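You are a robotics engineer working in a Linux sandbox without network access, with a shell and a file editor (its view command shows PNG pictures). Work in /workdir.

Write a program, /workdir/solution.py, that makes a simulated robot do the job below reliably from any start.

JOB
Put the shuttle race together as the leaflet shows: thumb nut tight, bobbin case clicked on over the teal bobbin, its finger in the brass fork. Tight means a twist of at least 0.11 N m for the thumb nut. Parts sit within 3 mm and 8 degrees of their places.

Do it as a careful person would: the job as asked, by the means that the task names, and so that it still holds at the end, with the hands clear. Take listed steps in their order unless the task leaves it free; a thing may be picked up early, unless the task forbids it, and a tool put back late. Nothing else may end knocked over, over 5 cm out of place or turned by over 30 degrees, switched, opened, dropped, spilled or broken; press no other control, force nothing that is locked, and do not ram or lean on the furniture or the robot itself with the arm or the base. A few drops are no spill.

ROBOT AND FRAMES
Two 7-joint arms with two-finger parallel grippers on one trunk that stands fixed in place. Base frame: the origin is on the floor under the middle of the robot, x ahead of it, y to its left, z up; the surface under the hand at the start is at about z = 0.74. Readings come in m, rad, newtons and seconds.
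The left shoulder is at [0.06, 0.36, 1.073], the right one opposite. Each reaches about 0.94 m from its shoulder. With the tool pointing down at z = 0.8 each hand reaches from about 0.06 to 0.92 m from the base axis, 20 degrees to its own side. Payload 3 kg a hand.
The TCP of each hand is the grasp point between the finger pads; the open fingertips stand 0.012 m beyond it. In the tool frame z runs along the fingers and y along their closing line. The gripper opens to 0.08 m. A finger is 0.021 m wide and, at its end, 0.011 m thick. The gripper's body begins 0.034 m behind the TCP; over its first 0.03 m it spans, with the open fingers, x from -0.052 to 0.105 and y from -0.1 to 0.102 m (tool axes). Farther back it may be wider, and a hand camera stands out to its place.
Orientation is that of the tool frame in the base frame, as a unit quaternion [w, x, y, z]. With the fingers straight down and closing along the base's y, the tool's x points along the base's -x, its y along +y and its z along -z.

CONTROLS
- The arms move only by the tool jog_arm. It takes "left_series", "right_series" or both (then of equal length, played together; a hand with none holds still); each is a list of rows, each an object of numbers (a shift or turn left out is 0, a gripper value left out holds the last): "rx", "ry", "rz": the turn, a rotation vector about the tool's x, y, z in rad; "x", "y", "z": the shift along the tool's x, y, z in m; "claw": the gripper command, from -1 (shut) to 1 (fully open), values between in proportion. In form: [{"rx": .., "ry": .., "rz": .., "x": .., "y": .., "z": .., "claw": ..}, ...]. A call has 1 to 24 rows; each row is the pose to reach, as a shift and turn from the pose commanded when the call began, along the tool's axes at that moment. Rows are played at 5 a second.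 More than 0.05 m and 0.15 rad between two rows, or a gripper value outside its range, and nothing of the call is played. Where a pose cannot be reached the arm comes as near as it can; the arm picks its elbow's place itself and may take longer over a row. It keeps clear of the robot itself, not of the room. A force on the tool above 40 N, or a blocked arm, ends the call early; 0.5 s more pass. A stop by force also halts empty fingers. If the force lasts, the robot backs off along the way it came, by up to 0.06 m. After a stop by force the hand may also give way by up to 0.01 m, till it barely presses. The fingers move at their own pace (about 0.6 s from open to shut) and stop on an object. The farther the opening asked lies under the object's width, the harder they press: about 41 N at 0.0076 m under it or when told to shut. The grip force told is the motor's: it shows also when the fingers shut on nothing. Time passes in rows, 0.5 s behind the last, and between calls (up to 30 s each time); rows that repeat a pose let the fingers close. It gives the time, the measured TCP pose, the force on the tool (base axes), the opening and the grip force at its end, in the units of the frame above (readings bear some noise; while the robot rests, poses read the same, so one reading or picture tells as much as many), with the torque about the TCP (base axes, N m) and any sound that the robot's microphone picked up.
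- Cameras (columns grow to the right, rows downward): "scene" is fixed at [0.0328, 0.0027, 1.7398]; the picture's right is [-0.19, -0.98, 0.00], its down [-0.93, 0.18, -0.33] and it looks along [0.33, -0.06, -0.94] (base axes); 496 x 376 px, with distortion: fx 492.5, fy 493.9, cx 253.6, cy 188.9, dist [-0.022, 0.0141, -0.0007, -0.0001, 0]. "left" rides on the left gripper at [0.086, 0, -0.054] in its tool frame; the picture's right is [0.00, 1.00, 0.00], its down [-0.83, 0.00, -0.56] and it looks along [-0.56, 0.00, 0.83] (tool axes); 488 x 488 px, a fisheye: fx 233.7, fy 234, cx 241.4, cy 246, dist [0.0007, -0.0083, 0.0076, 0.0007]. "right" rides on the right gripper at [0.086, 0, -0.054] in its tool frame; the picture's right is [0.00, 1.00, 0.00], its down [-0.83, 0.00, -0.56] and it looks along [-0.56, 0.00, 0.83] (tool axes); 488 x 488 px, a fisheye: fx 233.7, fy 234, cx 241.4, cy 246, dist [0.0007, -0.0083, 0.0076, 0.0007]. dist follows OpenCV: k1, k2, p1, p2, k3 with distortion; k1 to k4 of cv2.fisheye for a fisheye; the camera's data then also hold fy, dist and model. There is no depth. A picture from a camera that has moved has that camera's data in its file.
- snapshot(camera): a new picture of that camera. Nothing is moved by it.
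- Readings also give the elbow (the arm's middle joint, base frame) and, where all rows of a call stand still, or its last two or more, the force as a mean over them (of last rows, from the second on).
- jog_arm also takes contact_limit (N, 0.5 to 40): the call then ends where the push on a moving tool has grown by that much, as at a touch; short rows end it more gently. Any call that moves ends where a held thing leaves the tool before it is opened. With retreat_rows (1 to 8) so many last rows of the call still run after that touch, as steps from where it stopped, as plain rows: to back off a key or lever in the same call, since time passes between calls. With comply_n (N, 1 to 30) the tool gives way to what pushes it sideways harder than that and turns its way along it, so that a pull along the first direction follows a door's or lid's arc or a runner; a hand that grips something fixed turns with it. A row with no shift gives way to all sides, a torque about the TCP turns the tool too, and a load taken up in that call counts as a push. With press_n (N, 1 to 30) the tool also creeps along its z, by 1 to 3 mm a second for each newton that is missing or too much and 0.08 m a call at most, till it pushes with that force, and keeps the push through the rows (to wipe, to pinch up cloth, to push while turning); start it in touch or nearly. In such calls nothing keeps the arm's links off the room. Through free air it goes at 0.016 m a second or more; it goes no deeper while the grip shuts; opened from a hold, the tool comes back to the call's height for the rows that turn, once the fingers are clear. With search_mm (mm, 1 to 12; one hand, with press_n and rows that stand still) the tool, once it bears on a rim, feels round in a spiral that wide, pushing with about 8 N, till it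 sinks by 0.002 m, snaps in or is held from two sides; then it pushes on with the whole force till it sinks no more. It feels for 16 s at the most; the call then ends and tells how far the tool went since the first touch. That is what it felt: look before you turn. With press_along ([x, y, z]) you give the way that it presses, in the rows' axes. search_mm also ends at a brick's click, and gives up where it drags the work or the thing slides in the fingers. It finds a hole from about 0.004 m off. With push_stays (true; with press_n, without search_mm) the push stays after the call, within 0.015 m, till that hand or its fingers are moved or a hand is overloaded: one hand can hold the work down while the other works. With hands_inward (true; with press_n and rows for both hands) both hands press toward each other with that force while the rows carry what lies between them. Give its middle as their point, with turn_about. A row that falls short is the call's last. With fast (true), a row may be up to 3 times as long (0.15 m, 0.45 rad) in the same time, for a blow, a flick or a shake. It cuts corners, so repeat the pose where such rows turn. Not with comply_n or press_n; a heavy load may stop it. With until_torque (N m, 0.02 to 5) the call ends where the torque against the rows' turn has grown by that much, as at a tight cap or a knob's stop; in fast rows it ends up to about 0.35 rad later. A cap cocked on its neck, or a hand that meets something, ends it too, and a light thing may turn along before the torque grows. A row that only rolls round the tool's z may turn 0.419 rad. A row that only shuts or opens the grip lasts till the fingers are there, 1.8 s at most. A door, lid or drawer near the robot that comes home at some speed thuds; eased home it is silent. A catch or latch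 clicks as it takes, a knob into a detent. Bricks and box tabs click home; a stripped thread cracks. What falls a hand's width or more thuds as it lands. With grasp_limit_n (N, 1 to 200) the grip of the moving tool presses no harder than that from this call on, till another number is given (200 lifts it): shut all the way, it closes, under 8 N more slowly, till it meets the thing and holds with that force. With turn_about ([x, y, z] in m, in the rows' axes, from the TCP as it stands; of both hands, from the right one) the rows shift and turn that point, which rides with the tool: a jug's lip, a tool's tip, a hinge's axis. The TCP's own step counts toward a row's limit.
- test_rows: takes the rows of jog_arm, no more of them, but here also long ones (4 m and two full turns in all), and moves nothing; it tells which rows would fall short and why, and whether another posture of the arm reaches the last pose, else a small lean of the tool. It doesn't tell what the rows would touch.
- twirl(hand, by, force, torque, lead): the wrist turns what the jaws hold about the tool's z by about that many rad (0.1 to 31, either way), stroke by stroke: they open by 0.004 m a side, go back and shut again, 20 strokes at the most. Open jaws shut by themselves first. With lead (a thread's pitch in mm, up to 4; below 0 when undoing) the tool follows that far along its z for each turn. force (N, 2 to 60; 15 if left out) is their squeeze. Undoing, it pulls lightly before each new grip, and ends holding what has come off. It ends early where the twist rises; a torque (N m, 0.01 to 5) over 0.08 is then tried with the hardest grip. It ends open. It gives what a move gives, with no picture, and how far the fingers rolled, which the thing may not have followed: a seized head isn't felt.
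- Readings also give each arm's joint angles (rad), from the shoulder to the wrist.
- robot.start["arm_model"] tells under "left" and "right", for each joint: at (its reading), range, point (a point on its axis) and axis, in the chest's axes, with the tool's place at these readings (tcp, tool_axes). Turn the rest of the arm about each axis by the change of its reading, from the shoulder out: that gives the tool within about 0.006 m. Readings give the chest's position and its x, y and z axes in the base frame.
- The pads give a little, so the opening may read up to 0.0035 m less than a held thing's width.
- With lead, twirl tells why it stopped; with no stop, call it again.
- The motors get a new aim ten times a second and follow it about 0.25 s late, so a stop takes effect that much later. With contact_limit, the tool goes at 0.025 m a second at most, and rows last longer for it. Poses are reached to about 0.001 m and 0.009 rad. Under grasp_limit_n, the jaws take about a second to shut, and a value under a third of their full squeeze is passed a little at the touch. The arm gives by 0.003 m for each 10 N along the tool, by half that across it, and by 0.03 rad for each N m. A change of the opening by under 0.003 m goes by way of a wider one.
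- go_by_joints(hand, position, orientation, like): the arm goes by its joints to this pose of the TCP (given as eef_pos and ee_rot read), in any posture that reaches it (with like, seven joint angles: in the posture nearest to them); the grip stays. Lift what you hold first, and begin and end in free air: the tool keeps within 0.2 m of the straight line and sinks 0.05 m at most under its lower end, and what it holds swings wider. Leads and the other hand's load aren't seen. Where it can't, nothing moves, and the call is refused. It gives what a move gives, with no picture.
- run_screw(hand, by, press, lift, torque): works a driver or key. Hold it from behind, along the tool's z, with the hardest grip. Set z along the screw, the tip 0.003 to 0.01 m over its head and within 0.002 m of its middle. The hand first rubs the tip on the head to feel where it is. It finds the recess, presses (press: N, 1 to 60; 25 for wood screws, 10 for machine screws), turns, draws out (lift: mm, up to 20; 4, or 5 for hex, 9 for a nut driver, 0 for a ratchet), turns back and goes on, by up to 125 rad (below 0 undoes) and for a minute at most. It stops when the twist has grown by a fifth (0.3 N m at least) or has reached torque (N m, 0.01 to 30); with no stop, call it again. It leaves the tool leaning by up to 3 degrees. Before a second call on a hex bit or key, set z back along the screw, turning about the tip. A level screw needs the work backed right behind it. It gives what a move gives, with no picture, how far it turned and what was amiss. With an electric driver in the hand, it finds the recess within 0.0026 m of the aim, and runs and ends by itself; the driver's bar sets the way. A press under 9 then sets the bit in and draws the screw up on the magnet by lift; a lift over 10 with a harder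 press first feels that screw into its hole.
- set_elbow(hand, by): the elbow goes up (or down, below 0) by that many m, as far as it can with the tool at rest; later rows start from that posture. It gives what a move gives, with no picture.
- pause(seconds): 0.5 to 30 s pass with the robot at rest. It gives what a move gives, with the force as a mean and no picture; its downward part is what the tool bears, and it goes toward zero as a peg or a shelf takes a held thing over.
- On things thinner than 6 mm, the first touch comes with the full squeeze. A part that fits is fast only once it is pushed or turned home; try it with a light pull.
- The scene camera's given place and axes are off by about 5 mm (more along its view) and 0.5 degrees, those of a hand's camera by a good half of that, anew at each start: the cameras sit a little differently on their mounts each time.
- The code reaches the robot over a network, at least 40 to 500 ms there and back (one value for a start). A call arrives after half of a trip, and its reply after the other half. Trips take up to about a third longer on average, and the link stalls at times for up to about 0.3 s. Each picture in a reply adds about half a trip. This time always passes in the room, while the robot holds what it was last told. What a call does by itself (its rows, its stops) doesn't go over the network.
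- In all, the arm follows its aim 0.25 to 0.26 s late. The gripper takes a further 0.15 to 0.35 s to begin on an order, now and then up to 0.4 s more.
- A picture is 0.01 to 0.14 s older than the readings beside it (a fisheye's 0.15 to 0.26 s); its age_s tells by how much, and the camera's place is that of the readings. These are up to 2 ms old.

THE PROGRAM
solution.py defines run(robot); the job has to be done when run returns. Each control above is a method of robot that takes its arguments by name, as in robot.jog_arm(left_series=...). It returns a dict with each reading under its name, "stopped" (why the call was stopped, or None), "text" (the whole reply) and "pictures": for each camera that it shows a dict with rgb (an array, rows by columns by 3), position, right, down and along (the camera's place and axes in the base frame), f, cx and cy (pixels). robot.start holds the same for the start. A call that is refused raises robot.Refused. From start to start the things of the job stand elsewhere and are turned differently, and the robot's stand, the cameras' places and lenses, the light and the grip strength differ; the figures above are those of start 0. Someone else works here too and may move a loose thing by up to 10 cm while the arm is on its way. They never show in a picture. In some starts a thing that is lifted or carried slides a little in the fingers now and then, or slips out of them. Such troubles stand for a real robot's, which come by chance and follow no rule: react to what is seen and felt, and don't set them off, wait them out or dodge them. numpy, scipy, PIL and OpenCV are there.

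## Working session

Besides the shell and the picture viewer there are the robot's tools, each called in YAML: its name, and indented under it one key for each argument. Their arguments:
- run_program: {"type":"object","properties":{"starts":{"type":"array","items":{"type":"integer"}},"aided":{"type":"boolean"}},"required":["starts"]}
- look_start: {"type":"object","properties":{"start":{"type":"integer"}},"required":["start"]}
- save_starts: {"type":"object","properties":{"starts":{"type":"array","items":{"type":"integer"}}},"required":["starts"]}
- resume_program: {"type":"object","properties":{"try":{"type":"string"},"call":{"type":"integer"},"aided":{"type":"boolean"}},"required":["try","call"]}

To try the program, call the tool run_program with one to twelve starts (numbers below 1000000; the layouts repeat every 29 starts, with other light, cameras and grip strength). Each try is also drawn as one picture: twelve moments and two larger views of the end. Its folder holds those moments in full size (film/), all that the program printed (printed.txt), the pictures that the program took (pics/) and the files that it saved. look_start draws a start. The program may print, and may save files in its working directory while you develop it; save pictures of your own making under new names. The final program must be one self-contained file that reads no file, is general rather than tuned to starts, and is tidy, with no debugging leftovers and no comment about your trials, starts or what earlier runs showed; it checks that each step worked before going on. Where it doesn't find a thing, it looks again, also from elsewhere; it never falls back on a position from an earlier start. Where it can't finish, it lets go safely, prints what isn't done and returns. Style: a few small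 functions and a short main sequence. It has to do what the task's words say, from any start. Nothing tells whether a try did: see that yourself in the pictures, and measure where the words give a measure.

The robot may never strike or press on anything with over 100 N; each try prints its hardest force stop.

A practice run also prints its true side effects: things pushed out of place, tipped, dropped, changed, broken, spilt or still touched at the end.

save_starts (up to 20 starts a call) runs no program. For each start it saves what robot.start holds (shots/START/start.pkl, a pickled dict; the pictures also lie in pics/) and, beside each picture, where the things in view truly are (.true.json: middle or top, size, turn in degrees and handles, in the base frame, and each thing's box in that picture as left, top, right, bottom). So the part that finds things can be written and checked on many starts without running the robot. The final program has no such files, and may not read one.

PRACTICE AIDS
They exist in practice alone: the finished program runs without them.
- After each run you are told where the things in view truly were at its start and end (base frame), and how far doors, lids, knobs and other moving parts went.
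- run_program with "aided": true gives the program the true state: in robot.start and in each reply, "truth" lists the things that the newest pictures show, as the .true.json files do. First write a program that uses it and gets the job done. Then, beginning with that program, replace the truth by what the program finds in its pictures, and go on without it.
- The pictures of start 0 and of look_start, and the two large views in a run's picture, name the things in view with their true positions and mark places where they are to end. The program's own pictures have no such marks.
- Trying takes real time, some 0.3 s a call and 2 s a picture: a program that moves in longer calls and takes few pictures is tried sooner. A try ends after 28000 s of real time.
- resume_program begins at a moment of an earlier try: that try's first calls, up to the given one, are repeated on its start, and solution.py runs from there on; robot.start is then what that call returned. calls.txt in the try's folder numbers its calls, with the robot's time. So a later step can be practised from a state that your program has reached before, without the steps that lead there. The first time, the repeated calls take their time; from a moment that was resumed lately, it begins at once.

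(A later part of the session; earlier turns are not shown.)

```bash
cd /workdir; cat dev/c1_shapes.py dev/c2_vision.py
```

```text
"""Puts the shuttle race together: hook, bobbin, ring, thumb nut, bobbin case.

Lengths are in mm and angles in degrees. A pose is a 4 x 4 matrix.
"""
from contextlib import suppress
from functools import lru_cache
from itertools import product

import cv2
import numpy as np
from numpy.linalg import inv, norm
from scipy import ndimage
from scipy.optimize import linprog
from scipy.spatial.distance import cdist
from scipy.spatial.transform import Rotation

TABLE = 740.0


# ---------------------------------------------------------------- poses

def pose(x=0, y=0, z=0, rx=0, ry=0, rz=0):
    """The pose with this shift and rotation vector."""
    T = np.eye(4)
    T[:3, :3] = Rotation.from_rotvec([rx, ry, rz], degrees=True).as_matrix()
    T[:3, 3] = x, y, z
    return T


def numbers(T):
    """The shift and rotation vector of a pose."""
    return np.r_[T[:3, 3], Rotation.from_matrix(T[:3, :3]).as_rotvec(degrees=True)]


def apply(T, points):
    return points @ T[:3, :3].T + T[:3, 3]


def heading(T):
    return np.degrees(np.arctan2(T[1, 0], T[0, 0]))


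def lean(T):
    return np.degrees(np.arccos(np.clip(T[2, 2], -1, 1)))


def apart(A, B):
    return norm((A - B)[:2, 3])


def wrap(angle):
    return (angle + 180) % 360 - 180


DOWN = pose(ry=180)


# ---------------------------------------------------------------- shapes

def box(x0, x1, y0, y1, z0, z1):
    return ('box', x0, x1, y0, y1, z0, z1)


def tube(outer, z0, z1, inner=0, arc=(0, 360), x=0, y=0):
    return ('tube', x, y, inner, outer, *np.radians(arc), z0, z1)


# Each part stands on z = 0 and is turned as in the finished race: stud towards +x, fork towards +y.
SHAPES = {
    'race': (box(-57.9, 57.9, -35.9, 35.9, 3.1, 14.9), tube(27, 14.9, 22.2), tube(27, 22.2, 27.3, 21.5),
             tube(21.5, 22.2, 27.3, 14.7, (186, 354)), box(-43, -25, -6.6, 6.6, 14.9, 27.3),
             box(25, 43, -6.6, 6.6, 14.9, 27.3), tube(2.4, 27.3, 35, x=-37), tube(2.4, 27.3, 42, x=37)),
    'hook': (tube(13.8, 0, 1.7), tube(21, 0, 5.1, 13.05, (3, 177)), tube(14.85, 5.1, 14.7, 13.05, (18, 162)),
             tube(2.7, 1.7, 16.5)),
    'bobbin': (tube(10.25, 0, 0.6, 3), tube(9.6, 0.6, 10.8, 3), tube(10.25, 10.8, 11.4, 3)),
    'ring': (tube(26.9, 0, 4.5, 16.5), tube(6.85, 0, 4.5, 3, x=37), tube(6.85, 0, 4.5, 3, x=-37),
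             box(24, 33, -4.8, 4.8, 0, 4.5), box(-33, -24, -4.8, 4.8, 0, 4.5),
             box(2.9, 6.9, 18.2, 23.9, 4.5, 12.4), box(-6.9, -2.9, 18.2, 23.9, 4.5, 12.4)),
    'nut': (tube(8.5, 0, 1.7, 2.75), tube(6.7, 1.7, 6, 2.75), tube(9.7, 6, 15.6, 2.75)),
    'case': (tube(12.3, 0, 14, 10.8), tube(12.3, 14, 16.7), box(-1.6, 1.6, 11, 23.9, 13.4, 16.4),
             box(-9.4, 9.4, -2.7, 2.7, 16.7, 18.5)),
    'tray': (box(-95, 95, -115, 115, 0, 6), box(-95, -89, -115, 115, 6, 11), box(89, 95, -115, 115, 6, 11),
             box(-89, 89, -115, -109, 6, 11), box(-89, 89, 109, 115, 6, 11), tube(22, 6, 15, x=44, y=48)),
}
# Where each part sits in the race, in the leaflet's order.
SEATS = {'hook': pose(z=22), 'bobbin': pose(z=23.7), 'ring': pose(z=28), 'nut': pose(x=37, z=32.5),
         'case': pose(z=23.7)}
ROUND = ('bobbin', 'nut')


def seated(name):
    """A part's shape at its seat in the race."""
    x, _, z = SEATS[name][:3, 3]
    return tuple((kind, a + x, b + x * (kind == 'box'), *size, z0 + z, z1 + z)
                 for kind, a, b, *size, z0, z1 in SHAPES[name])


def inside(shape, points):
    x, y, z = np.moveaxis(points, -1, 0)
    hit = np.zeros(x.shape, bool)
    for kind, *size, z0, z1 in shape:
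        if kind == 'box':
            here = (x > size[0]) & (x < size[1]) & (y > size[2]) & (y < size[3])
        else:
            cx, cy, inner, outer, a0, a1 = size
            r = np.hypot(x - cx, y - cy)
            here = (r >= inner) & (r < outer)
            if a1 - a0 < 6:
                here &= (np.arctan2(y - cy, x - cx) - a0) % (2 * np.pi) < a1 - a0
        hit |= here & (z >= z0) & (z < z1)
    return hit


@lru_cache(None)
def lattice(shape, step=1.5):
    """Points that fill a shape."""
    low, high = creases(shape)[:, :3].min(0) + 0.2, creases(shape)[:, :3].max(0)
    points = np.mgrid[tuple(slice(a, b, step) for a, b in zip(low, high))].reshape(3, -1).T
    return points[inside(shape, points)]


def lying(name, tip, spin=0, centred=True):
    """The pose of a part that is turned about its axis, tipped over by so much, and rests on z = 0."""
    T = pose(rx=tip) @ pose(rz=spin)
    points = apply(T, creases(SHAPES[name])[:, :3])
    return pose(*-points.mean(0)[:2] * centred, -points[:, 2].min()) @ T


def dotted(lines):
    """Points about 1 mm apart on polylines, as rows of position and tangent."""
    rows = [np.zeros((0, 6))]
    for line in lines:
        for a, b in zip(np.array(line, float), np.array(line[1:], float)):
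            n = max(1, round(norm(b - a)))
            along = (np.arange(n)[:, None] + 0.5) / n
            rows.append(np.c_[a + (b - a) * along, np.tile((b - a) / norm(b - a), (n, 1))])
    return np.vstack(rows)


def filled_around(shape, edge):
    """How many of twelve points round each edge point lie in the shape."""
    u = np.cross(edge[:, 3:], [0, 0, 1])
    u[norm(u, axis=1) < 0.5] = 1, 0, 0
    v = np.cross(edge[:, 3:], u)
    return sum(inside(shape, edge[:, :3] + 0.25 * (np.cos(a) * u + np.sin(a) * v))
               for a in np.radians(np.arange(15, 360, 30)))


@lru_cache(None)
def creases(shape):
    lines = []
    for kind, *size, z0, z1 in shape:
        if kind == 'box':
            corners = [(size[i], size[j]) for i, j in ((0, 2), (1, 2), (1, 3), (0, 3))]
            outlines = [corners + corners[:1]]
        else:
            cx, cy, inner, outer, a0, a1 = size
            outlines = [[(cx + r * np.cos(a), cy + r * np.sin(a)) for a in np.linspace(a0, a1, int(r * (a1 - a0)) + 6)]
                        for r in (inner, outer) if r]
            corners = [arc[end] for end in (0, -1) for arc in outlines] if a1 - a0 < 6 else []
            outlines += [corners[:2], corners[2:]]
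        lines += [[(*p, z) for p in outline] for outline in outlines for z in (z0, z1)]
        lines += [[(*p, z0), (*p, z1)] for p in corners]
    edge = dotted(lines)
    return edge[np.isin(filled_around(shape, edge), (2, 3, 4, 8, 9, 10))]


def contours(shape, eye):
    """The lines along which the round sides turn away from the eye."""
    lines = []
    for _, cx, cy, _, outer, a0, a1, z0, z1 in (solid for solid in shape if solid[0] == 'tube'):
        far = np.hypot(eye[0] - cx, eye[1] - cy)
        for side in (-1, 1) if far > outer + 15 else ():
            a = np.arctan2(eye[1] - cy, eye[0] - cx) + side * np.arccos(outer / far)
            if (a - a0) % (2 * np.pi) < a1 - a0:
                lines.append([(cx + outer * np.cos(a), cy + outer * np.sin(a), z) for z in (z0, z1)])
    edge = dotted(lines)
    return edge[filled_around(shape, edge) < 8]


def visible_edges(shape, T, eye, others=()):
    """The edges of a shape at pose T that are hidden neither by itself nor by the other (shape, pose) pairs."""
    eye = apply(inv(T), eye)
    edge = np.vstack([creases(shape), contours(shape, eye)])
    sight = eye - edge[:, :3]
    sight /= norm(sight, axis=1)[:, None]
    rays = edge[:, None, :3] + sight[:, None] * np.r_[0.3:6:0.5, 6:45:1.2][:, None] + [0, 0, 0.01]
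    hidden = inside(shape, rays).any(1)
    for other, where in others:
        hidden |= inside(other, apply(inv(where) @ T, rays[:, 1:])).any(1)
    return edge[~hidden]


# ---------------------------------------------------------------- pictures

FINGERS_ROW = 292    # the hand's own fingers fill its picture from this row on
# How much greener and redder than the table each thing is, and the tolerance.
STEEL, BRASS, GLINT, TEAL = (-1.9, -0.15, 0.9), (6.6, 8.4, 4), (3.8, 3.2, 1.4), (11, -7, 5)
TINTS = {'table': [(0, 0, 1)], 'tray': [(-0.5, 2.5, 2.1)], 'race': [STEEL], 'hook': [STEEL], 'bobbin': [STEEL, TEAL],
         'ring': [(-2.8, -3.7, 2)], 'nut': [BRASS, GLINT], 'case': [STEEL]}


def sample(image, pixels):
    return cv2.remap(image, pixels.astype(np.float32), None, cv2.INTER_CUBIC)


def disc(radius):
    return cv2.getStructuringElement(cv2.MORPH_ELLIPSE, (2 * radius + 1,) * 2)


def outline(points, size, margin):
    """Weights that give the mean over the area of these points less the mean over a band round it."""
    area = np.zeros(size, np.float32)
    area[tuple(np.clip(np.round(points), 0, np.array(size) - 1).astype(int).T)] = 1
    area = cv2.morphologyEx(area, cv2.MORPH_CLOSE, disc(1))
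    band = cv2.dilate(area, disc(2 * margin)) - cv2.dilate(area, disc(margin // 2))
    return area / area.sum() - band / band.sum()


class View:
    """A hand camera's picture. Its hand's mount corrects the camera's given place."""

    def __init__(self, picture, hand):
        self.picture, self.hand = picture, hand
        self.given = np.eye(4)
        self.given[:3] = np.c_[picture['right'], picture['down'], picture['along'], apply(hand.at, CAMERA)]
        bright, red, blue = cv2.split(cv2.cvtColor(picture['rgb'].astype(np.float32), cv2.COLOR_RGB2YCrCb))
        self.light = cv2.merge([cv2.GaussianBlur(channel, (0, 0), blur) * gain / np.median(bright)
                                for channel, blur, gain in ((bright, 0.5, 1), (red, 0.8, 4), (blue, 0.8, 4))])
        red, green, blue = cv2.split(np.log(cv2.GaussianBlur(picture['rgb'].astype(np.float32), (0, 0), 1) + 3))
        self.tint = cv2.merge([(green - (red + blue) / 2) / 0.05, (red - blue) / 0.16])
        self.fresh = np.ones(bright.shape, np.float32)

    @property
    def eye(self):
        return (self.given @ self.hand.mount)[:3, 3]

    def pixels(self, points, change=np.eye(4)):
        x, y, z = np.moveaxis(apply(inv(self.given @ self.hand.mount @ change), points), -1, 0)
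        r, lens = np.hypot(x, y) + 1e-9, self.picture
        angle = np.arctan2(r, z)
        scale = angle * np.polyval([*lens['dist'][3::-1], 1], angle ** 2) / r
        return np.stack([lens['f'] * x * scale + lens['cx'], lens['fy'] * y * scale + lens['cy']], -1)

    def shows(self, pixels, lowest=400):
        middle = (np.array(self.light.shape[1::-1]) - 1) / 2
        return (norm(pixels - middle, axis=-1) < middle.min() - 8) & (pixels[..., 1] < lowest)

    def sharpness(self, points):
        """How well the picture shows these points of a level surface."""
        sight = points - self.eye
        return 9e4 * (sight[..., 2] / (sight ** 2).sum(-1)) ** 2 * self.shows(self.pixels(points), FINGERS_ROW)

    def ignore(self, shape, T, others):
        """Leaves the edges of a known thing out of all later searches in this picture."""
        for pixel in self.pixels(apply(T, visible_edges(shape, T, self.eye, others)[:, :3])):
            cv2.circle(self.fresh, np.round(pixel).astype(int).tolist(), 1, 0, -1)

    @lru_cache(16)
    def coloured(self, name):
        """Where the picture has a colour of this thing."""
        return np.any([norm(self.tint - self.hand.table_tint - tint, axis=-1) < tolerance
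                       for *tint, tolerance in TINTS[name]], 0).astype(np.float32)

    def contrast(self, name, T):
        """How much more of a part's colour there is within its outline at this pose than round it (-1 to 1)."""
        pixels = self.pixels(apply(T, lattice(SHAPES[name], 0.7)))
        return (outline(pixels[:, ::-1], self.fresh.shape, 3) * self.coloured(name)).sum()

    def nearest_edge(self, pixels, normals, reach):
        """How far along each normal the nearest edge of the picture lies, and how distinct it is (0 to 1)."""
        t = np.arange(-reach - 1, reach + 1.01, 0.25)
        line = pixels[:, None] + t[:, None] * normals[:, None]
        half = 0.5 * normals[:, None, ::-1] * [1, -1]
        profile = (sample(self.light, line + half) + sample(self.light, line - half)) / 2
        slope, t = norm(profile[:, 4:] - profile[:, :-4], axis=-1), t[3:-3]
        before, here, after = slope[:, :-2], slope[:, 1:-1], slope[:, 2:]
        peaks = (here > before) & (here >= after)
        best = np.arange(len(pixels)), (peaks * here / (here + 0.15) * np.exp(-(t / reach) ** 2)).argmax(1)
        between = (before - after)[best] / np.minimum((before - 2 * here + after)[best], -1e-6)
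        return t[best[1]] + np.clip(between, -1, 1) / 8, peaks[best] / (1 + (0.05 / (here[best] + 1e-6)) ** 2)


def edge_equations(view, edge, T, reach, with_mount):
    """Per edge point: its change with the six numbers of the pose (and the mount), its error and its weight."""
    points = apply(T, edge[:, :3])
    pixels = view.pixels(points)
    tangent = view.pixels(apply(T, edge[:, :3] + edge[:, 3:])) - pixels
    length = norm(tangent, axis=1) + 1e-9
    normals = tangent[:, ::-1] * [1, -1] / length[:, None]
    error, weight = view.nearest_edge(pixels, normals, reach)
    nudges = [pose(*nudge) for nudge in np.eye(6) * 0.01]
    moved = [view.pixels(apply(T @ nudge, edge[:, :3])) for nudge in nudges]
    moved += [view.pixels(points, nudge) if with_mount else pixels for nudge in nudges]
    share = view.shows(pixels) * sample(view.fresh, pixels[None])[0].clip(0, 1) * length / length.max()
    return ((np.array(moved) - pixels) * normals).sum(-1).T / 0.01, error, weight * share, share


def fit(views, shape, T, give, others=(), reaches=(7, 6, 5, 4, 3, 2, 1.5, 1.5), with_mount=False):
    """Draws a shape's edges onto those of the pictures, from pose T on, which may give by so much in each of its
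    six numbers. Returns the pose and the share of the edges that the pictures bear out."""
    stiffness = 1 / np.r_[give, 3, 3, 3, 0.5, 0.5, 0.5] ** 2
    first, hand = T, views[0].hand
    for step, reach in enumerate(reaches):
        if step % 4 == 0:
            edges = [visible_edges(shape, T, view.eye, others) for view in views]
        rows = [edge_equations(view, edge, T, reach, with_mount) for view, edge in zip(views, edges) if len(edge)]
        if not rows:
            return T, 0
        change, error, weight, share = (np.concatenate(column) for column in zip(*rows))
        support = (weight * np.exp(-(error / 0.7) ** 2)).sum() / max(share.sum(), 20)
        weight = weight / (1 + (error / (0.3 * reach)) ** 2)
        so_far = np.r_[numbers(inv(first) @ T), numbers(hand.mount) * with_mount]
        delta = np.linalg.solve(change.T @ (change * weight[:, None]) + np.diag(stiffness),
                                change.T @ (weight * error) - stiffness * so_far)
        T = T @ pose(*delta[:6])
        hand.mount = hand.mount @ pose(*delta[6:])
    return T, support


def best_fit(views, shape, starts, give, others=()):
    return max((fit(views, shape, T, give, others) for T in starts), key=lambda result: result[1])
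```

```bash
cd /workdir; cat dev/c3_search.py dev/c4_hand.py
```

```text
# ---------------------------------------------------------------- finding things

PAR = dict(gate=0, colour=0.3)


def level_grid(middle, half, cell):
    x, y = np.meshgrid(*(m + np.arange(-h, h + 0.1, cell) for m, h in zip(middle, half)), indexing='ij')
    return np.stack([x, y, 0 * x + TABLE], -1)


def template(shape, rest, cell):
    """The level edges of a shape lying in this way, seen from above: places, directions and heights."""
    edge = visible_edges(shape, rest, np.array([0, 0, 400]))
    points, tangents = apply(rest, edge[:, :3]), edge[:, 3:] @ rest[:3, :3].T
    level = np.flatnonzero(abs(tangents[:, 2]) < 0.6)
    level = level[::max(round(cell), len(level) // 90)]
    return points[level] @ [1, 1j, 0], np.angle(tangents[level] @ [1, 1j, 0]), 2 * np.round(points[level, 2] / 2)


def edge_maps(view, points, mask):
    """How distinct the picture's edges within a mask are on a grid of points, for each of eight directions."""
    pixels = view.pixels(points)
    dx, dy = np.gradient(cv2.GaussianBlur(sample(view.light, pixels), (0, 0), 0.7), axis=(0, 1))
    edges = ((dy - 1j * dx) ** 2).sum(-1)
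    edges *= sample(mask, pixels) * view.shows(pixels, FINGERS_ROW) / (abs(edges) + 0.03 ** 2)
    return [(edges * np.exp(-1j * np.pi * k / 4)).real.astype(np.float32) for k in range(8)]


def sightings(view, bench, name, rests=(np.eye(4),), near=None):
    """The places at which a picture may show a thing, as (score, pose), the best first."""
    shape, far = bench.shapes[name], view.eye[2] - TABLE
    size = norm(creases(shape)[:, :2], axis=1).max() + 5
    cell = far / 125 * max(1, size / 30) ** 0.5
    middle, half = (view.eye + 0.35 * far * view.given[:3, 2], 0.75 * far) if near is None else (near[:3, 3], 35)
    grid, rim = level_grid(middle[:2], [half + size] * 2, cell), int(size / cell) + 1
    grid[..., 2] += bench.ground[bench.cells(grid)] * (name in SEATS)
    mask = cv2.dilate(cv2.morphologyEx(view.coloured(name), cv2.MORPH_OPEN, np.ones((2, 2))), disc(3))
    mask = np.maximum(mask, PAR['gate']) * view.fresh
    maps = lru_cache(None)(lambda z: edge_maps(view, grid + [0, 0, z], mask))
    spots, found = grid[rim:-rim, rim:-rim], []
    for rest in rests:
        places, directions, heights = template(shape, rest, cell)
        count = 1 if name in ROUND and lean(rest) == 0 else int(4 * abs(places).max() / cell)
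        scores, body = np.zeros((count, *spots.shape[:2]), np.float32), apply(rest, lattice(shape))
        colour = sample(view.coloured(name), view.pixels(grid + [0, 0, np.percentile(body[:, 2], 70)]))
        for score, turn in zip(scores, np.arange(count) * 2 * np.pi / count):
            cells = np.round(places * np.exp(1j * turn) / cell) + rim * (1 + 1j)
            for at, k, z in zip(cells, np.round((directions + turn) * 8 / np.pi).astype(int) % 8, heights):
                score += maps(z)[k][int(at.real):, int(at.imag):][:len(score), :len(score)] / len(places)
            if name in SEATS:
                weights = outline(apply(pose(rz=np.degrees(turn)), body)[:, :2] / cell + rim + 4, (2 * rim + 9,) * 2, 2)
                score += PAR['colour'] * cv2.filter2D(colour, -1, weights)[rim:-rim, rim:-rim]
        scores *= bench.open[bench.cells(spots)]
        peaks = scores == ndimage.maximum_filter(scores, (count // 8 + 1, *[int(14 / cell)] * 2), mode='wrap')
        found += [(scores[k, i, j], pose(*spots[i, j], rz=360 * k / count) @ rest)
                  for k, i, j in np.argwhere(peaks & (scores > max(0.2, 0.6 * scores.max())))]
    return sorted(found, key=lambda sighting: -sighting[0])


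def spots_seen(views, bench, name, taken=()):
    """The sightings of a thing in pictures from afar, one for each place, the best first."""
    found = [(score * min(1, view.sharpness(T[:3, 3]) / 0.3), T)
             for view in views for score, T in sightings(view, bench, name)]
    spots = []
    for score, T in sorted(found, key=lambda sighting: -sighting[0]):
        if all(apart(T, other) > 18 for other in [*taken, *(spot for _, spot in spots)]):
            spots.append((score, T))
    return spots[:8]


class Bench:
    """The hands, what stands on the table, and maps of its height in cells of 1 mm."""

    CORNER, SIZE = np.array([200, -700]), (804, 1304)

    def __init__(self, robot):
        self.shapes, self.poses, self.sounds = dict(SHAPES), {}, []
        self.hands = [Hand(robot, side, self.sounds) for side in ('left', 'right')]
        self.tall, self.open = np.zeros(self.SIZE, np.float32), np.ones(self.SIZE, np.float32)
        self.redraw()

    def cells(self, points):
        index = np.clip(np.round(points[..., :2] - self.CORNER), 0, np.array(self.SIZE) - 1).astype(int)
        return index[..., 0], index[..., 1]

    def read(self, heights, points):
        return TABLE + heights[self.cells(points)]

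    def heights(self, names):
        heights = np.zeros(self.SIZE, np.float32)
        for name in set(names) & set(self.poses):
            points = apply(self.poses[name], lattice(self.shapes[name]))
            np.maximum.at(heights, self.cells(points), points[:, 2] + 0.5 - TABLE)
        return cv2.morphologyEx(heights, cv2.MORPH_CLOSE, np.ones((3, 3)))

    def redraw(self):
        """solid: tray and race. ground: the same without rims and pins. near, wide: everything, with margins."""
        self.solid, things = self.heights(('tray', 'race')), self.heights(self.poses)
        self.ground = cv2.morphologyEx(self.solid, cv2.MORPH_OPEN, np.ones((17, 17)))
        self.near = np.maximum(self.tall, sum(cv2.dilate(things, disc(margin)) for margin in (1, 2, 4)) / 3)
        self.wide = np.maximum(self.tall, cv2.dilate(things, np.ones((45, 45))))

    def build_in(self, name):
        """From now on the part counts as a piece of the race."""
        del self.poses[name]
        self.shapes['race'] += seated(name)
        self.redraw()

    def depth(self, points, wide=False):
        """How deep these points would be in something."""
        return self.read(self.wide if wide else self.near, points) - points[:, 2]

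    def headroom(self, points):
        """How far these points must rise to pass over everything, also over a part that is not on the map."""
        return max(self.depth(points, wide=True).max() + 8, TABLE + 21 - points[:, 2].min())

    def overlap(self, points, wide=False):
        return np.maximum(self.depth(points, wide), 0).sum()

    def map_tall_things(self, views):
        """Any large patch that hides the table is taken to rise steeply from its front edge on.
        tall: that height. open: where a part may lie. room: how far the table is bare all round."""
        grid = level_grid((600, -50), (400, 650), 4)
        weights = [view.sharpness(grid) for view in views]
        votes = sum(weight * sample(view.coloured('table'), view.pixels(grid)) for view, weight in zip(views, weights))
        bare = ndimage.binary_opening(votes > sum(weights) / 2, disc(3))
        bare |= self.read(cv2.dilate(self.heights(['tray']), np.ones((31, 31))), grid) > TABLE
        labels, _ = ndimage.label(bare)
        bare = labels == np.bincount(labels[bare]).argmax()
        hidden = ndimage.binary_opening(~bare & (bare.cumsum(0) + ~bare.any(0) > 0), np.ones((11, 11)))
        labels, _ = ndimage.label(hidden)
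        hidden &= np.bincount(labels.ravel())[labels] > 1200
        rows = np.arange(len(grid))[:, None]
        tall = np.minimum(1.7 * 4 * (rows - np.maximum.accumulate(rows * ~hidden)), 270)
        on_table = np.roll(bare.cumsum(0) > 0, -11, 0) & (tall < 60)
        self.tall, self.open, self.room = (np.kron(cells, np.ones((4, 4))).astype(np.float32) for cells in (
            cv2.dilate(tall, np.ones((7, 11))), on_table, 4 * ndimage.distance_transform_edt(bare)))
        self.redraw()

    def take_stock(self, views, race):
        """Where the loose parts seem to lie, no two in one place."""
        on_race = [race @ pose(x, y) for x in range(-50, 51, 20) for y in range(-30, 31, 20)]
        self.spots = {name: spots_seen(views, self, name, on_race)[:4] for name in SEATS}
        choices = [spots + [(0, None)] for spots in self.spots.values()]

        def merit(choice):
            places = [T for _, T in choice if T is not None]
            return sum(score for score, _ in choice) - sum(apart(A, B) < 18 for A, B in product(places, places) if A is not B)

        for name, (_, T) in zip(SEATS, max(product(*choices), key=merit)):
            if T is not None:
                self.poses[name] = T
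        self.redraw()

    def resting(self, name, T):
        """The pose in which a part would come to rest on the tray or the race if let down from this one."""
        points = apply(T, creases(SHAPES[name])[:, :3])
        middle = apply(T, lattice(SHAPES[name]).mean(0))
        rise = np.c_[np.ones(len(points)), points[:, :2] - middle[:2]]
        z, a, b = linprog([1, 0, 0], -rise, points[:, 2] - self.read(self.solid, points),
                          bounds=[(None, None), (-0.4, 0.4), (-0.4, 0.4)]).x
        return pose(*middle + [0, 0, z], np.degrees(b), -np.degrees(a)) @ pose(*-middle) @ T


def learn_table_tint(views):
    grid = level_grid((520, 0), (70, 450), 6)
    views[0].hand.table_tint = np.median(np.vstack(
        [sample(view.tint, view.pixels(grid))[view.sharpness(grid) > 0.03] for view in views]), 0)


# ---------------------------------------------------------------- hands

class Trouble(Exception):
    """A step did not work."""


TIP = 12                             # the fingertips stand this far beyond the TCP
CAMERA = np.array([86.0, 0, -54])    # in the tool frame
BODY = np.array([(x, y, z) for x, z in ((-52, -80), (-52, -44), (-30, -34), (0, -34), (35, -34))
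                 for y in np.linspace(-102, 102, 13)]
                + [(x, y, z) for x, z in ((60, -34), (85, -44), (106, -56)) for y in (-25, 0, 25)])


def hull(opening):
    """Points on the underside of the hand, in the tool frame."""
    tips = [(x, side * (opening / 2 + y), z) for x in (-10, -5, 0, 5, 10) for side in (-1, 1)
            for y, z in ((0, TIP), (4, TIP), (8, TIP), (12, TIP), (18, -6))]
    return np.vstack([BODY, tips])


def fingers(opening):
    return tuple(box(-9, 9, y, y + 14.5, -34, TIP) for y in (opening / 2, -opening / 2 - 14.5))


class Hand:
    """An arm, the pose it was last told (aim), the pose it has (at), and the part it holds at pose hold."""

    def __init__(self, robot, side, sounds):
        self.robot, self.side, self.sign = robot, side, 1 if side == 'left' else -1
        self.shoulder, self.home = np.array([60, 360 * self.sign]), pose(420, 360 * self.sign, 1380) @ DOWN
        self.mount, self.part, self.hold, self.sounds, self.misses = np.eye(4), None, None, sounds, []
        self.read(robot.start)
        self.aim = self.at

    def read(self, reply):
        w, x, y, z = reply[self.side + '_ee_rot']
        self.at = pose(*1000 * np.array(reply[self.side + '_eef_pos']),
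                       *Rotation.from_quat([x, y, z, w]).as_rotvec(degrees=True))
        self.width = 1000 * reply[self.side + '_gripper_width']
        self.swivel = reply[self.side + '_joint angles'][2]
        self.stopped = reply.get('stopped') or ''
        self.sounds += [reply['heard']] if reply.get('heard') else []
        CLOCK[:] = reply.get('time_s', 0), reply  # DEV
        if reply.get('heard'): log('  heard', reply['heard'])  # DEV
        if 'out of reach' in reply['text']: log('  SHORT', self.side, self.at[:3, 3], self.roll(self.at), np.array(reply[self.side + '_joint angles']), reply['text'].split('as the arm can')[1][:120].split('\n')[0])  # DEV

    @property
    def parked(self):
        return apart(self.aim, self.home) < 20

    def rest(self):
        """Waits till the arm stands still."""
        for _ in range(5):
            before = self.at
            self.read(self.robot.pause(seconds=0.5))
            if norm((self.at - before)[:3, 3]) < 0.3:
                break

    def look(self):
        """A picture at rest. The aim is drawn towards the measured pose, so that the two do not drift apart."""
        self.rest()
        drift = numbers(inv(self.aim) @ self.at)
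        self.aim = self.aim @ pose(*drift * np.where(abs(drift) > 2, 0.8, 0.35))
        view = View(self.robot.snapshot(camera=self.side)['pictures'][self.side], self)
        keep(view, aim=self.aim)  # DEV
        return view

    def bodies(self):
        """What the hand itself hides from its camera."""
        return [(fingers(self.width), self.at)] + ([(SHAPES[self.part], self.at @ self.hold)] if self.part else [])

    def jog(self, goals, opening=None, **options):
        """One call through these poses. Tells whether it got to the last."""
        rows = []
        for goal in goals:
            step = numbers(inv(self.aim) @ goal)
            rows.append(dict(zip(('x', 'y', 'z', 'rx', 'ry', 'rz'), [*step[:3] / 1000, *np.radians(step[3:])])))
            if opening is not None:
                rows[-1]['claw'] = min(opening, 80) / 40 - 1
        try:
            self.read(self.robot.jog_arm(**{self.side + '_series': rows}, **options))
        except self.robot.Refused as refusal:
            raise Trouble(refusal)
        if not self.stopped and norm(numbers(inv(goals[-1]) @ self.at)) > 10:
            self.rest()
        arrived = not self.stopped and norm(numbers(inv(goals[-1]) @ self.at)) < 10
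        way = (goals[-1] - self.aim)[:3, 3]
        on_line = pose(*way * (way @ (self.at - goals[-1])[:3, 3]) / max(way @ way, 1e-6)) @ goals[-1]
        straight = 'on the row' in self.stopped and norm(numbers(inv(on_line) @ self.at)) < 5
        self.aim = goals[-1] if arrived else on_line if straight else self.at
        if not arrived and not straight and 'torque grew' not in self.stopped: log('  jog', self.stopped[:110], numbers(inv(goals[-1]) @ self.at), options, 'at', numbers(self.at @ DOWN), CLOCK[1][self.side + '_wrist_force'])  # DEV
        return arrived

    def follow(self, path, opening=None, **options):
        return all(self.jog(path[first:first + 24], opening, **options) for first in range(0, len(path), 24))

    def move(self, goal, opening=None, step=30, **options):
        """Straight to a pose nearby."""
        change = numbers(inv(self.aim) @ goal)
        count = int(max(norm(change[:3]) / step, norm(change[3:]) / 7)) + 1
        return self.follow([self.aim @ pose(*change * (i + 1) / count) for i in range(count)], opening, **options)

    def grip(self, opening, **options):
        if not self.jog([self.aim] * 3, opening, **options):
            self.jog([self.aim] * 3, opening, **options)

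    def bearing(self, T):
        """The tool's heading at this place with the wrist in the middle of its range."""
        return np.degrees(np.arctan2(*(T[:2, 3] - self.shoulder)[::-1])) - 45 * self.sign

    def roll(self, T):
        """How far the wrist is turned at this pose from the middle of its range."""
        return wrap(np.degrees(np.arctan2(-T[0, 1], T[1, 1])) - self.bearing(T))

    def above(self, spot, height, roll):
        """The pose with the fingers straight down at this height over the table, and the wrist at this roll."""
        return pose(*spot[:2, 3], TABLE + height, rz=self.bearing(spot) + roll) @ DOWN

    def stretch(self, points):
        """By how much these points are too near or too far for easy work."""
        return np.maximum(abs(norm(points[..., :2] - self.shoulder, axis=-1) - 540) - 190, 0)

    def strain(self, T):
        """The cost of a pose near the ends of the arm's reach or of the wrist's range."""
        stretch, roll = self.stretch(apply(T, np.array([0, 0, -250]))), abs(self.roll(T))
        return max(stretch - 15, 0) ** 2 / 120 + max(roll - 130, 0) ** 2 / 10 + roll / 200

    def in_reach(self, T):
        out = T[:2, 3] - self.shoulder
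        return pose(*out * (np.clip(norm(out), 305, 770) / norm(out) - 1)) @ T

    def travel(self, goal, bench, opening=None):
        """Parks the other hand. Then up, across and down; a part is carried low and with a light touch."""
        for other in bench.hands:
            if other is not self and not other.parked and goal is not self.home:
                other.travel(other.home, bench)
        start, shift, path = self.aim, (goal - self.aim)[:3, 3], []
        turn = self.roll(goal) + self.bearing(goal) - self.roll(start) - self.bearing(start)
        tilt = numbers(inv(pose(rz=turn) @ start) @ goal)[3:]
        for part in np.linspace(0, 1, int(max(norm(shift) / (20 if self.part else 36), (abs(turn) + norm(tilt)) / 8)) + 2):
            T = pose(rz=turn * part) @ start @ pose(0, 0, 0, *tilt * part)
            T[:3, 3] = start[:3, 3] + shift * part
            path.append(self.in_reach(T))
        body = np.vstack([hull(self.width), hull(opening or self.width)]
                         + ([apply(self.hold, creases(SHAPES[self.part])[::8, :3])] if self.part else []))
        clear = [T[2, 3] + bench.headroom(apply(T, body)) for T in path]
        if self.part:
            levels = ndimage.maximum_filter1d(clear, 3)
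        else:
            levels = [max(T[2, 3], *clear, min(max(start[2, 3], goal[2, 3]), TABLE + 120)) for T in path]
        path = [start, *(pose(z=level - T[2, 3]) @ T for T, level in zip(path, levels)), goal]
        rows = [A + (B - A) * part for A, B in zip(path, path[1:])
                for part in np.linspace(0, 1, int(norm((B - A)[:3, 3]) / 45) + 2)[1:]]
        if not self.follow(rows, opening, **{'contact_limit': 8} if self.part else {}):
            raise Trouble(self.stopped or 'the hand did not get where it was sent')
        if abs(self.swivel) > 0.4:
            before = self.at, np.array(CLOCK[1][self.side + '_joint angles']), CLOCK[0]  # DEV
            self.read(self.robot.set_elbow(hand=self.side, by=0.3))
            log('  elbow', before[1], np.array(CLOCK[1][self.side + '_joint angles']), (self.at - before[0])[:3, 3], CLOCK[0] - before[2], CLOCK[1]['text'][:150].split('time_s')[0].replace('\n', ' '))  # DEV


def hand_for(bench, spot):
    """The hand that reaches this spot, if possible the race as well, and is at work already."""
    return min(bench.hands, key=lambda hand: 3 * hand.stretch(spot[:3, 3]) + hand.stretch(bench.poses['race'][:3, 3])
               + 5 * hand.parked)
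```

```bash
cd /workdir; cat dev/c5_look.py
```

```text
# ---------------------------------------------------------------- looking

FLAT = (4, 4, 0.005, 0.005, 0.005, 9)  # how far a thing that stands on level ground may be from where it seems to be
ASKEW = (4, 4, 5, 8, 8, 9)
SURVEY = [(520, 340, 1080, 0), (520, 110, 1080, 0), (320, 110, 970, 10), (320, 340, 970, 10)]


def survey(bench):
    """Eight pictures of the whole table."""
    views = []
    for hand in bench.hands:
        for x, y, z, tilt in SURVEY:
            hand.travel(pose(x, y * hand.sign, z, ry=tilt) @ DOWN @ pose(*-CAMERA), bench, 80)
            views.append(hand.look())
        learn_table_tint(views[-4:])
    map_table(views, bench)
    return views


def map_table(views, bench):
    """Finds the tray and the tall things."""
    starts = [T @ pose(rz=turn) for _, T in spots_seen(views, bench, 'tray')[:4] for turn in (0, 180)]
    starts += [bench.poses['tray']] if 'tray' in bench.poses else []
    if starts:
        bench.poses['tray'], support = best_fit(views, SHAPES['tray'], starts, (9, 9, *FLAT[2:]))
        log('tray', support, err('tray', bench.poses['tray']))  # DEV
    bench.map_tall_things(views)


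def look_at(hand, bench, spot, ahead=65, height=125, rolls=range(-130, 131, 10)):
    """A picture with the spot at this x of the tool and so far under the camera, or as near to that as there is room."""
    def cost(T):
        overlap = bench.overlap(apply(pose(z=-10) @ hand.in_reach(T), hull(80)))
        return hand.strain(T) + overlap + abs(hand.roll(T) - hand.roll(hand.aim)) / 100 + T[2, 3] / 10

    goal = min((hand.above(spot, height + higher, roll) @ pose(-ahead, 0, -CAMERA[2])
                for roll in rolls for higher in (0, 25, 50, 90)), key=cost)
    hand.travel(hand.in_reach(goal), bench, None if hand.part else 80)
    return hand.look()


def follow_up(view, bench):
    """Corrects the poses of tray and race from a close picture. Tells whether the race was seen at its place."""
    seen = set()
    for name, reach in ('tray', 190), ('race', 130):
        if name in bench.poses and norm(bench.poses[name][:2, 3] - view.eye[:2]) < reach:
            T, support = fit([view], bench.shapes[name], bench.poses[name], FLAT, view.hand.bodies())
            log('   follow', name, support, numbers(inv(bench.poses[name]) @ T)[[0, 1, 5]], err(name, T))  # DEV
            if support > 0.25:
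                bench.poses[name] = T
                seen.add(name)
    if 'race' in seen:
        view.ignore(bench.shapes['race'], bench.poses['race'], view.hand.bodies())
    bench.redraw()
    return 'race' in seen


def race_in(view, bench):
    """The race as a picture from above shows it, at whatever height it seems to be."""
    found = sightings(view, bench, 'race')
    if not found:
        return None, 0
    starts = [found[0][1] @ pose(z=z, rz=turn) for z in (-6, 0, 6) for turn in (0, 180)]
    return best_fit([view], bench.shapes['race'], starts, (4, 4, 4, 0.5, 0.5, 9))


def calibrate(hand, bench, spot):
    """Finds the race, and how the camera sits on the hand, from pictures on three sides. Tells whether they agree."""
    hand.mount, views, seen = np.eye(4), [], []
    for roll in -110, 0, 110:
        views.append(look_at(hand, bench, spot, 75, 135, range(roll - 30, roll + 31, 10)))
        spot, support = race_in(views[-1], bench)
        log('race', hand.side, support, err('race', spot))  # DEV
        if support < 0.3:
            return False
        seen.append(spot[:3, 3] - [0, 0, TABLE])
        bench.poses['race'] = spot
        bench.redraw()
    x, y, *shift = np.linalg.lstsq(np.vstack([np.c_[np.eye(3, 2), -view.given[:3, :3]] for view in views]),
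                                   np.concatenate(seen), rcond=None)[0]
    hand.mount = pose(*shift)
    views.append(look_at(hand, bench, spot, 0, 135))
    race, _ = best_fit(views, SHAPES['race'], [pose(x, y, TABLE, rz=heading(spot) + turn) for turn in (0, 180)], FLAT)
    for _ in range(2):
        race, support = fit(views, SHAPES['race'], race, FLAT, reaches=(4, 3, 3, 2, 2, 1.5, 1.5), with_mount=True)
    log('mount', np.array(shift), numbers(hand.mount), support, err('race', race))  # DEV
    bench.poses['race'] = race
    return support > 0.35 and norm(shift) < 15


def get_bearings(bench):
    """Maps the table, finds the race and the parts, and calibrates the hands' cameras."""
    for _ in range(3):
        with suppress(Trouble):
            views = survey(bench)
            for _, spot in spots_seen(views, bench, 'race')[:1] * 2:
                if all(calibrate(hand, bench, bench.poses.get('race', spot)) for hand in bench.hands[::-1]):
                    map_table(views, bench)
                    return bench.take_stock(views, spot)
        bench.poses.pop('race', None)
    raise Trouble('the race is not to be seen')


def watch_race(hand, bench):
    """A picture from where the hand is, if the race is still under it. Else finds the race again and gives None."""
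    view = hand.look()
    if follow_up(view, bench):
        return view
    for height in 220, 320:
        race, support = race_in(look_at(hand, bench, bench.poses['race'], 30, height), bench)
        if support > 0.2:
            race, support = race_in(look_at(hand, bench, race, 75, 140), bench)
            log('race anew', support, err('race', race))  # DEV
            if support > 0.3:
                bench.poses['race'] = pose(*race[:2, 3], TABLE, rz=heading(race))
                bench.redraw()
                return None
    raise Trouble('the race is not to be seen')


# The ways in which a part can lie other than upright: how far it is tipped, and how it is turned about its axis.
LEANING = [(38, spin) for spin in (0, 90, 180, 270)]
TIPPED = {'bobbin': [(38, 0), (90, 0)], 'nut': [(38, 0), (93, 0), (180, 0)], 'ring': LEANING,
          'hook': LEANING + [(187, 0), (110, 180)], 'case': LEANING + [(90, 0), (90, 115), (90, -115), (180, 0)]}


def poses_near(views, bench, name, T):
    """Fits a part to the pictures as sighted and upside down: standing level, resting on something, or higher up."""
    shape, others = SHAPES[name], [(bench.shapes['race'], bench.poses['race'])]
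    starts = [T] + [T @ pose(rz=180)] * (name == 'ring')
    if lean(T) < 30:
        yield from (fit(views, shape, start, FLAT, others) for start in starts)
        starts += [start @ lying(name, 180, 180, centred=False) for start in starts if name not in ('bobbin', 'ring')]
    sight = views[0].eye - T[:3, 3]
    for start in [bench.resting(name, start) for start in starts] + [pose(*7 * sight / sight[2]) @ S for S in starts]:
        found, support = fit(views, shape, start, ASKEW, others)
        points = apply(found, creases(shape)[:, :3])
        sunk = (bench.read(bench.ground, points) - points[:, 2]).max()
        yield found, support - 0.03 - (lean(found) > 30) * (0.02 + 0.02 * max(sunk - 2, 0))


def level_at(seat, T):
    return apart(T, seat) < 2.7 and abs(T - seat)[2, 3] < 0.1 and lean(T) < 0.1


def inspect(bench, name, spot, again=True):
    """The pose of a part near this spot, from a picture from above and one from aside; None if it is not there.
    Of poses that fit nearly alike, the one in the part's seat is the most likely."""
    hand, views = hand_for(bench, spot), []
    for ahead in 65, 10:
        views.append(look_at(hand, bench, spot, ahead))
        follow_up(views[-1], bench)
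    seat = bench.poses['race'] @ SEATS[name]
    results = [result for T in [spot] + [seat] * int(0.1 < norm(spot - seat) and apart(spot, seat) < 30)
               for result in poses_near(views, bench, name, T)]
    for rests in [np.eye(4)], [lying(name, *way) for way in TIPPED[name]]:
        for _, T in sightings(views[0], bench, name, rests, spot)[:1 + 2 * len(rests)]:
            results += poses_near(views, bench, name, T)
        T, support = max(results, key=lambda result: result[1] + 0.1 * level_at(seat, result[0]))
        log('inspect', hand.side, name, [(round(s, 2), round(lean(R))) for R, s in sorted(results, key=lambda r: -r[1])[:5]], err(name, T))  # DEV
        if support > 0.45:
            break
    if again and 0.25 < support < 0.45 and apart(T, spot) > 15:
        return inspect(bench, name, T, again=False)
    easily_mistaken = name == 'nut' or apart(T, seat) < 15 and lean(T) > 30
    if support < (0.28 if apart(T, seat) < 3 and lean(T) < 10 else 0.41 if easily_mistaken else 0.35):
        return None
    if name in ROUND or lean(T) > 30:
        return T
    return best_fit(views, SHAPES[name], [T @ pose(rz=turn) for turn in (-7, 0, 7)], ASKEW if lean(T) > 0.1 else FLAT,
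                    [(bench.shapes['race'], bench.poses['race'])])[0]


def likely_spots(bench, name, last):
    """Where to look for a part: where it was last seen, round about there, where else it seemed to be, anywhere."""
    tried = []
    if last is not None:
        yield last
        with suppress(Trouble):
            view = look_at(hand_for(bench, last), bench, last, 0, 260)
            follow_up(view, bench)
            tried = [T for _, T in spots_seen([view], bench, name, [last])[:3]]
        yield from tried
        tried.append(last)
    yield from (T for _, T in bench.spots[name] if all(apart(T, other) > 18 for other in tried))
    for _ in range(2):
        yield bench.poses['race'] @ SEATS[name]
        yield from (T for _, T in spots_seen(survey(bench), bench, name)[:5])


def locate(bench, name):
    """Finds a part. Another part that was taken to lie there is now looked for at this one's old place."""
    last = bench.poses.pop(name, None)
    for spot in likely_spots(bench, name, last):
        T = None
        with suppress(Trouble):
            T = inspect(bench, name, spot)
        if T is not None:
            for mistaken in [other for other in SEATS if other in bench.poses and apart(bench.poses[other], T) < 14]:
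                bench.poses[mistaken] = T if last is None else last
            bench.redraw()
            bench.poses[name] = T
            log('located', name, err(name, T))  # DEV
            return T
    return None
```

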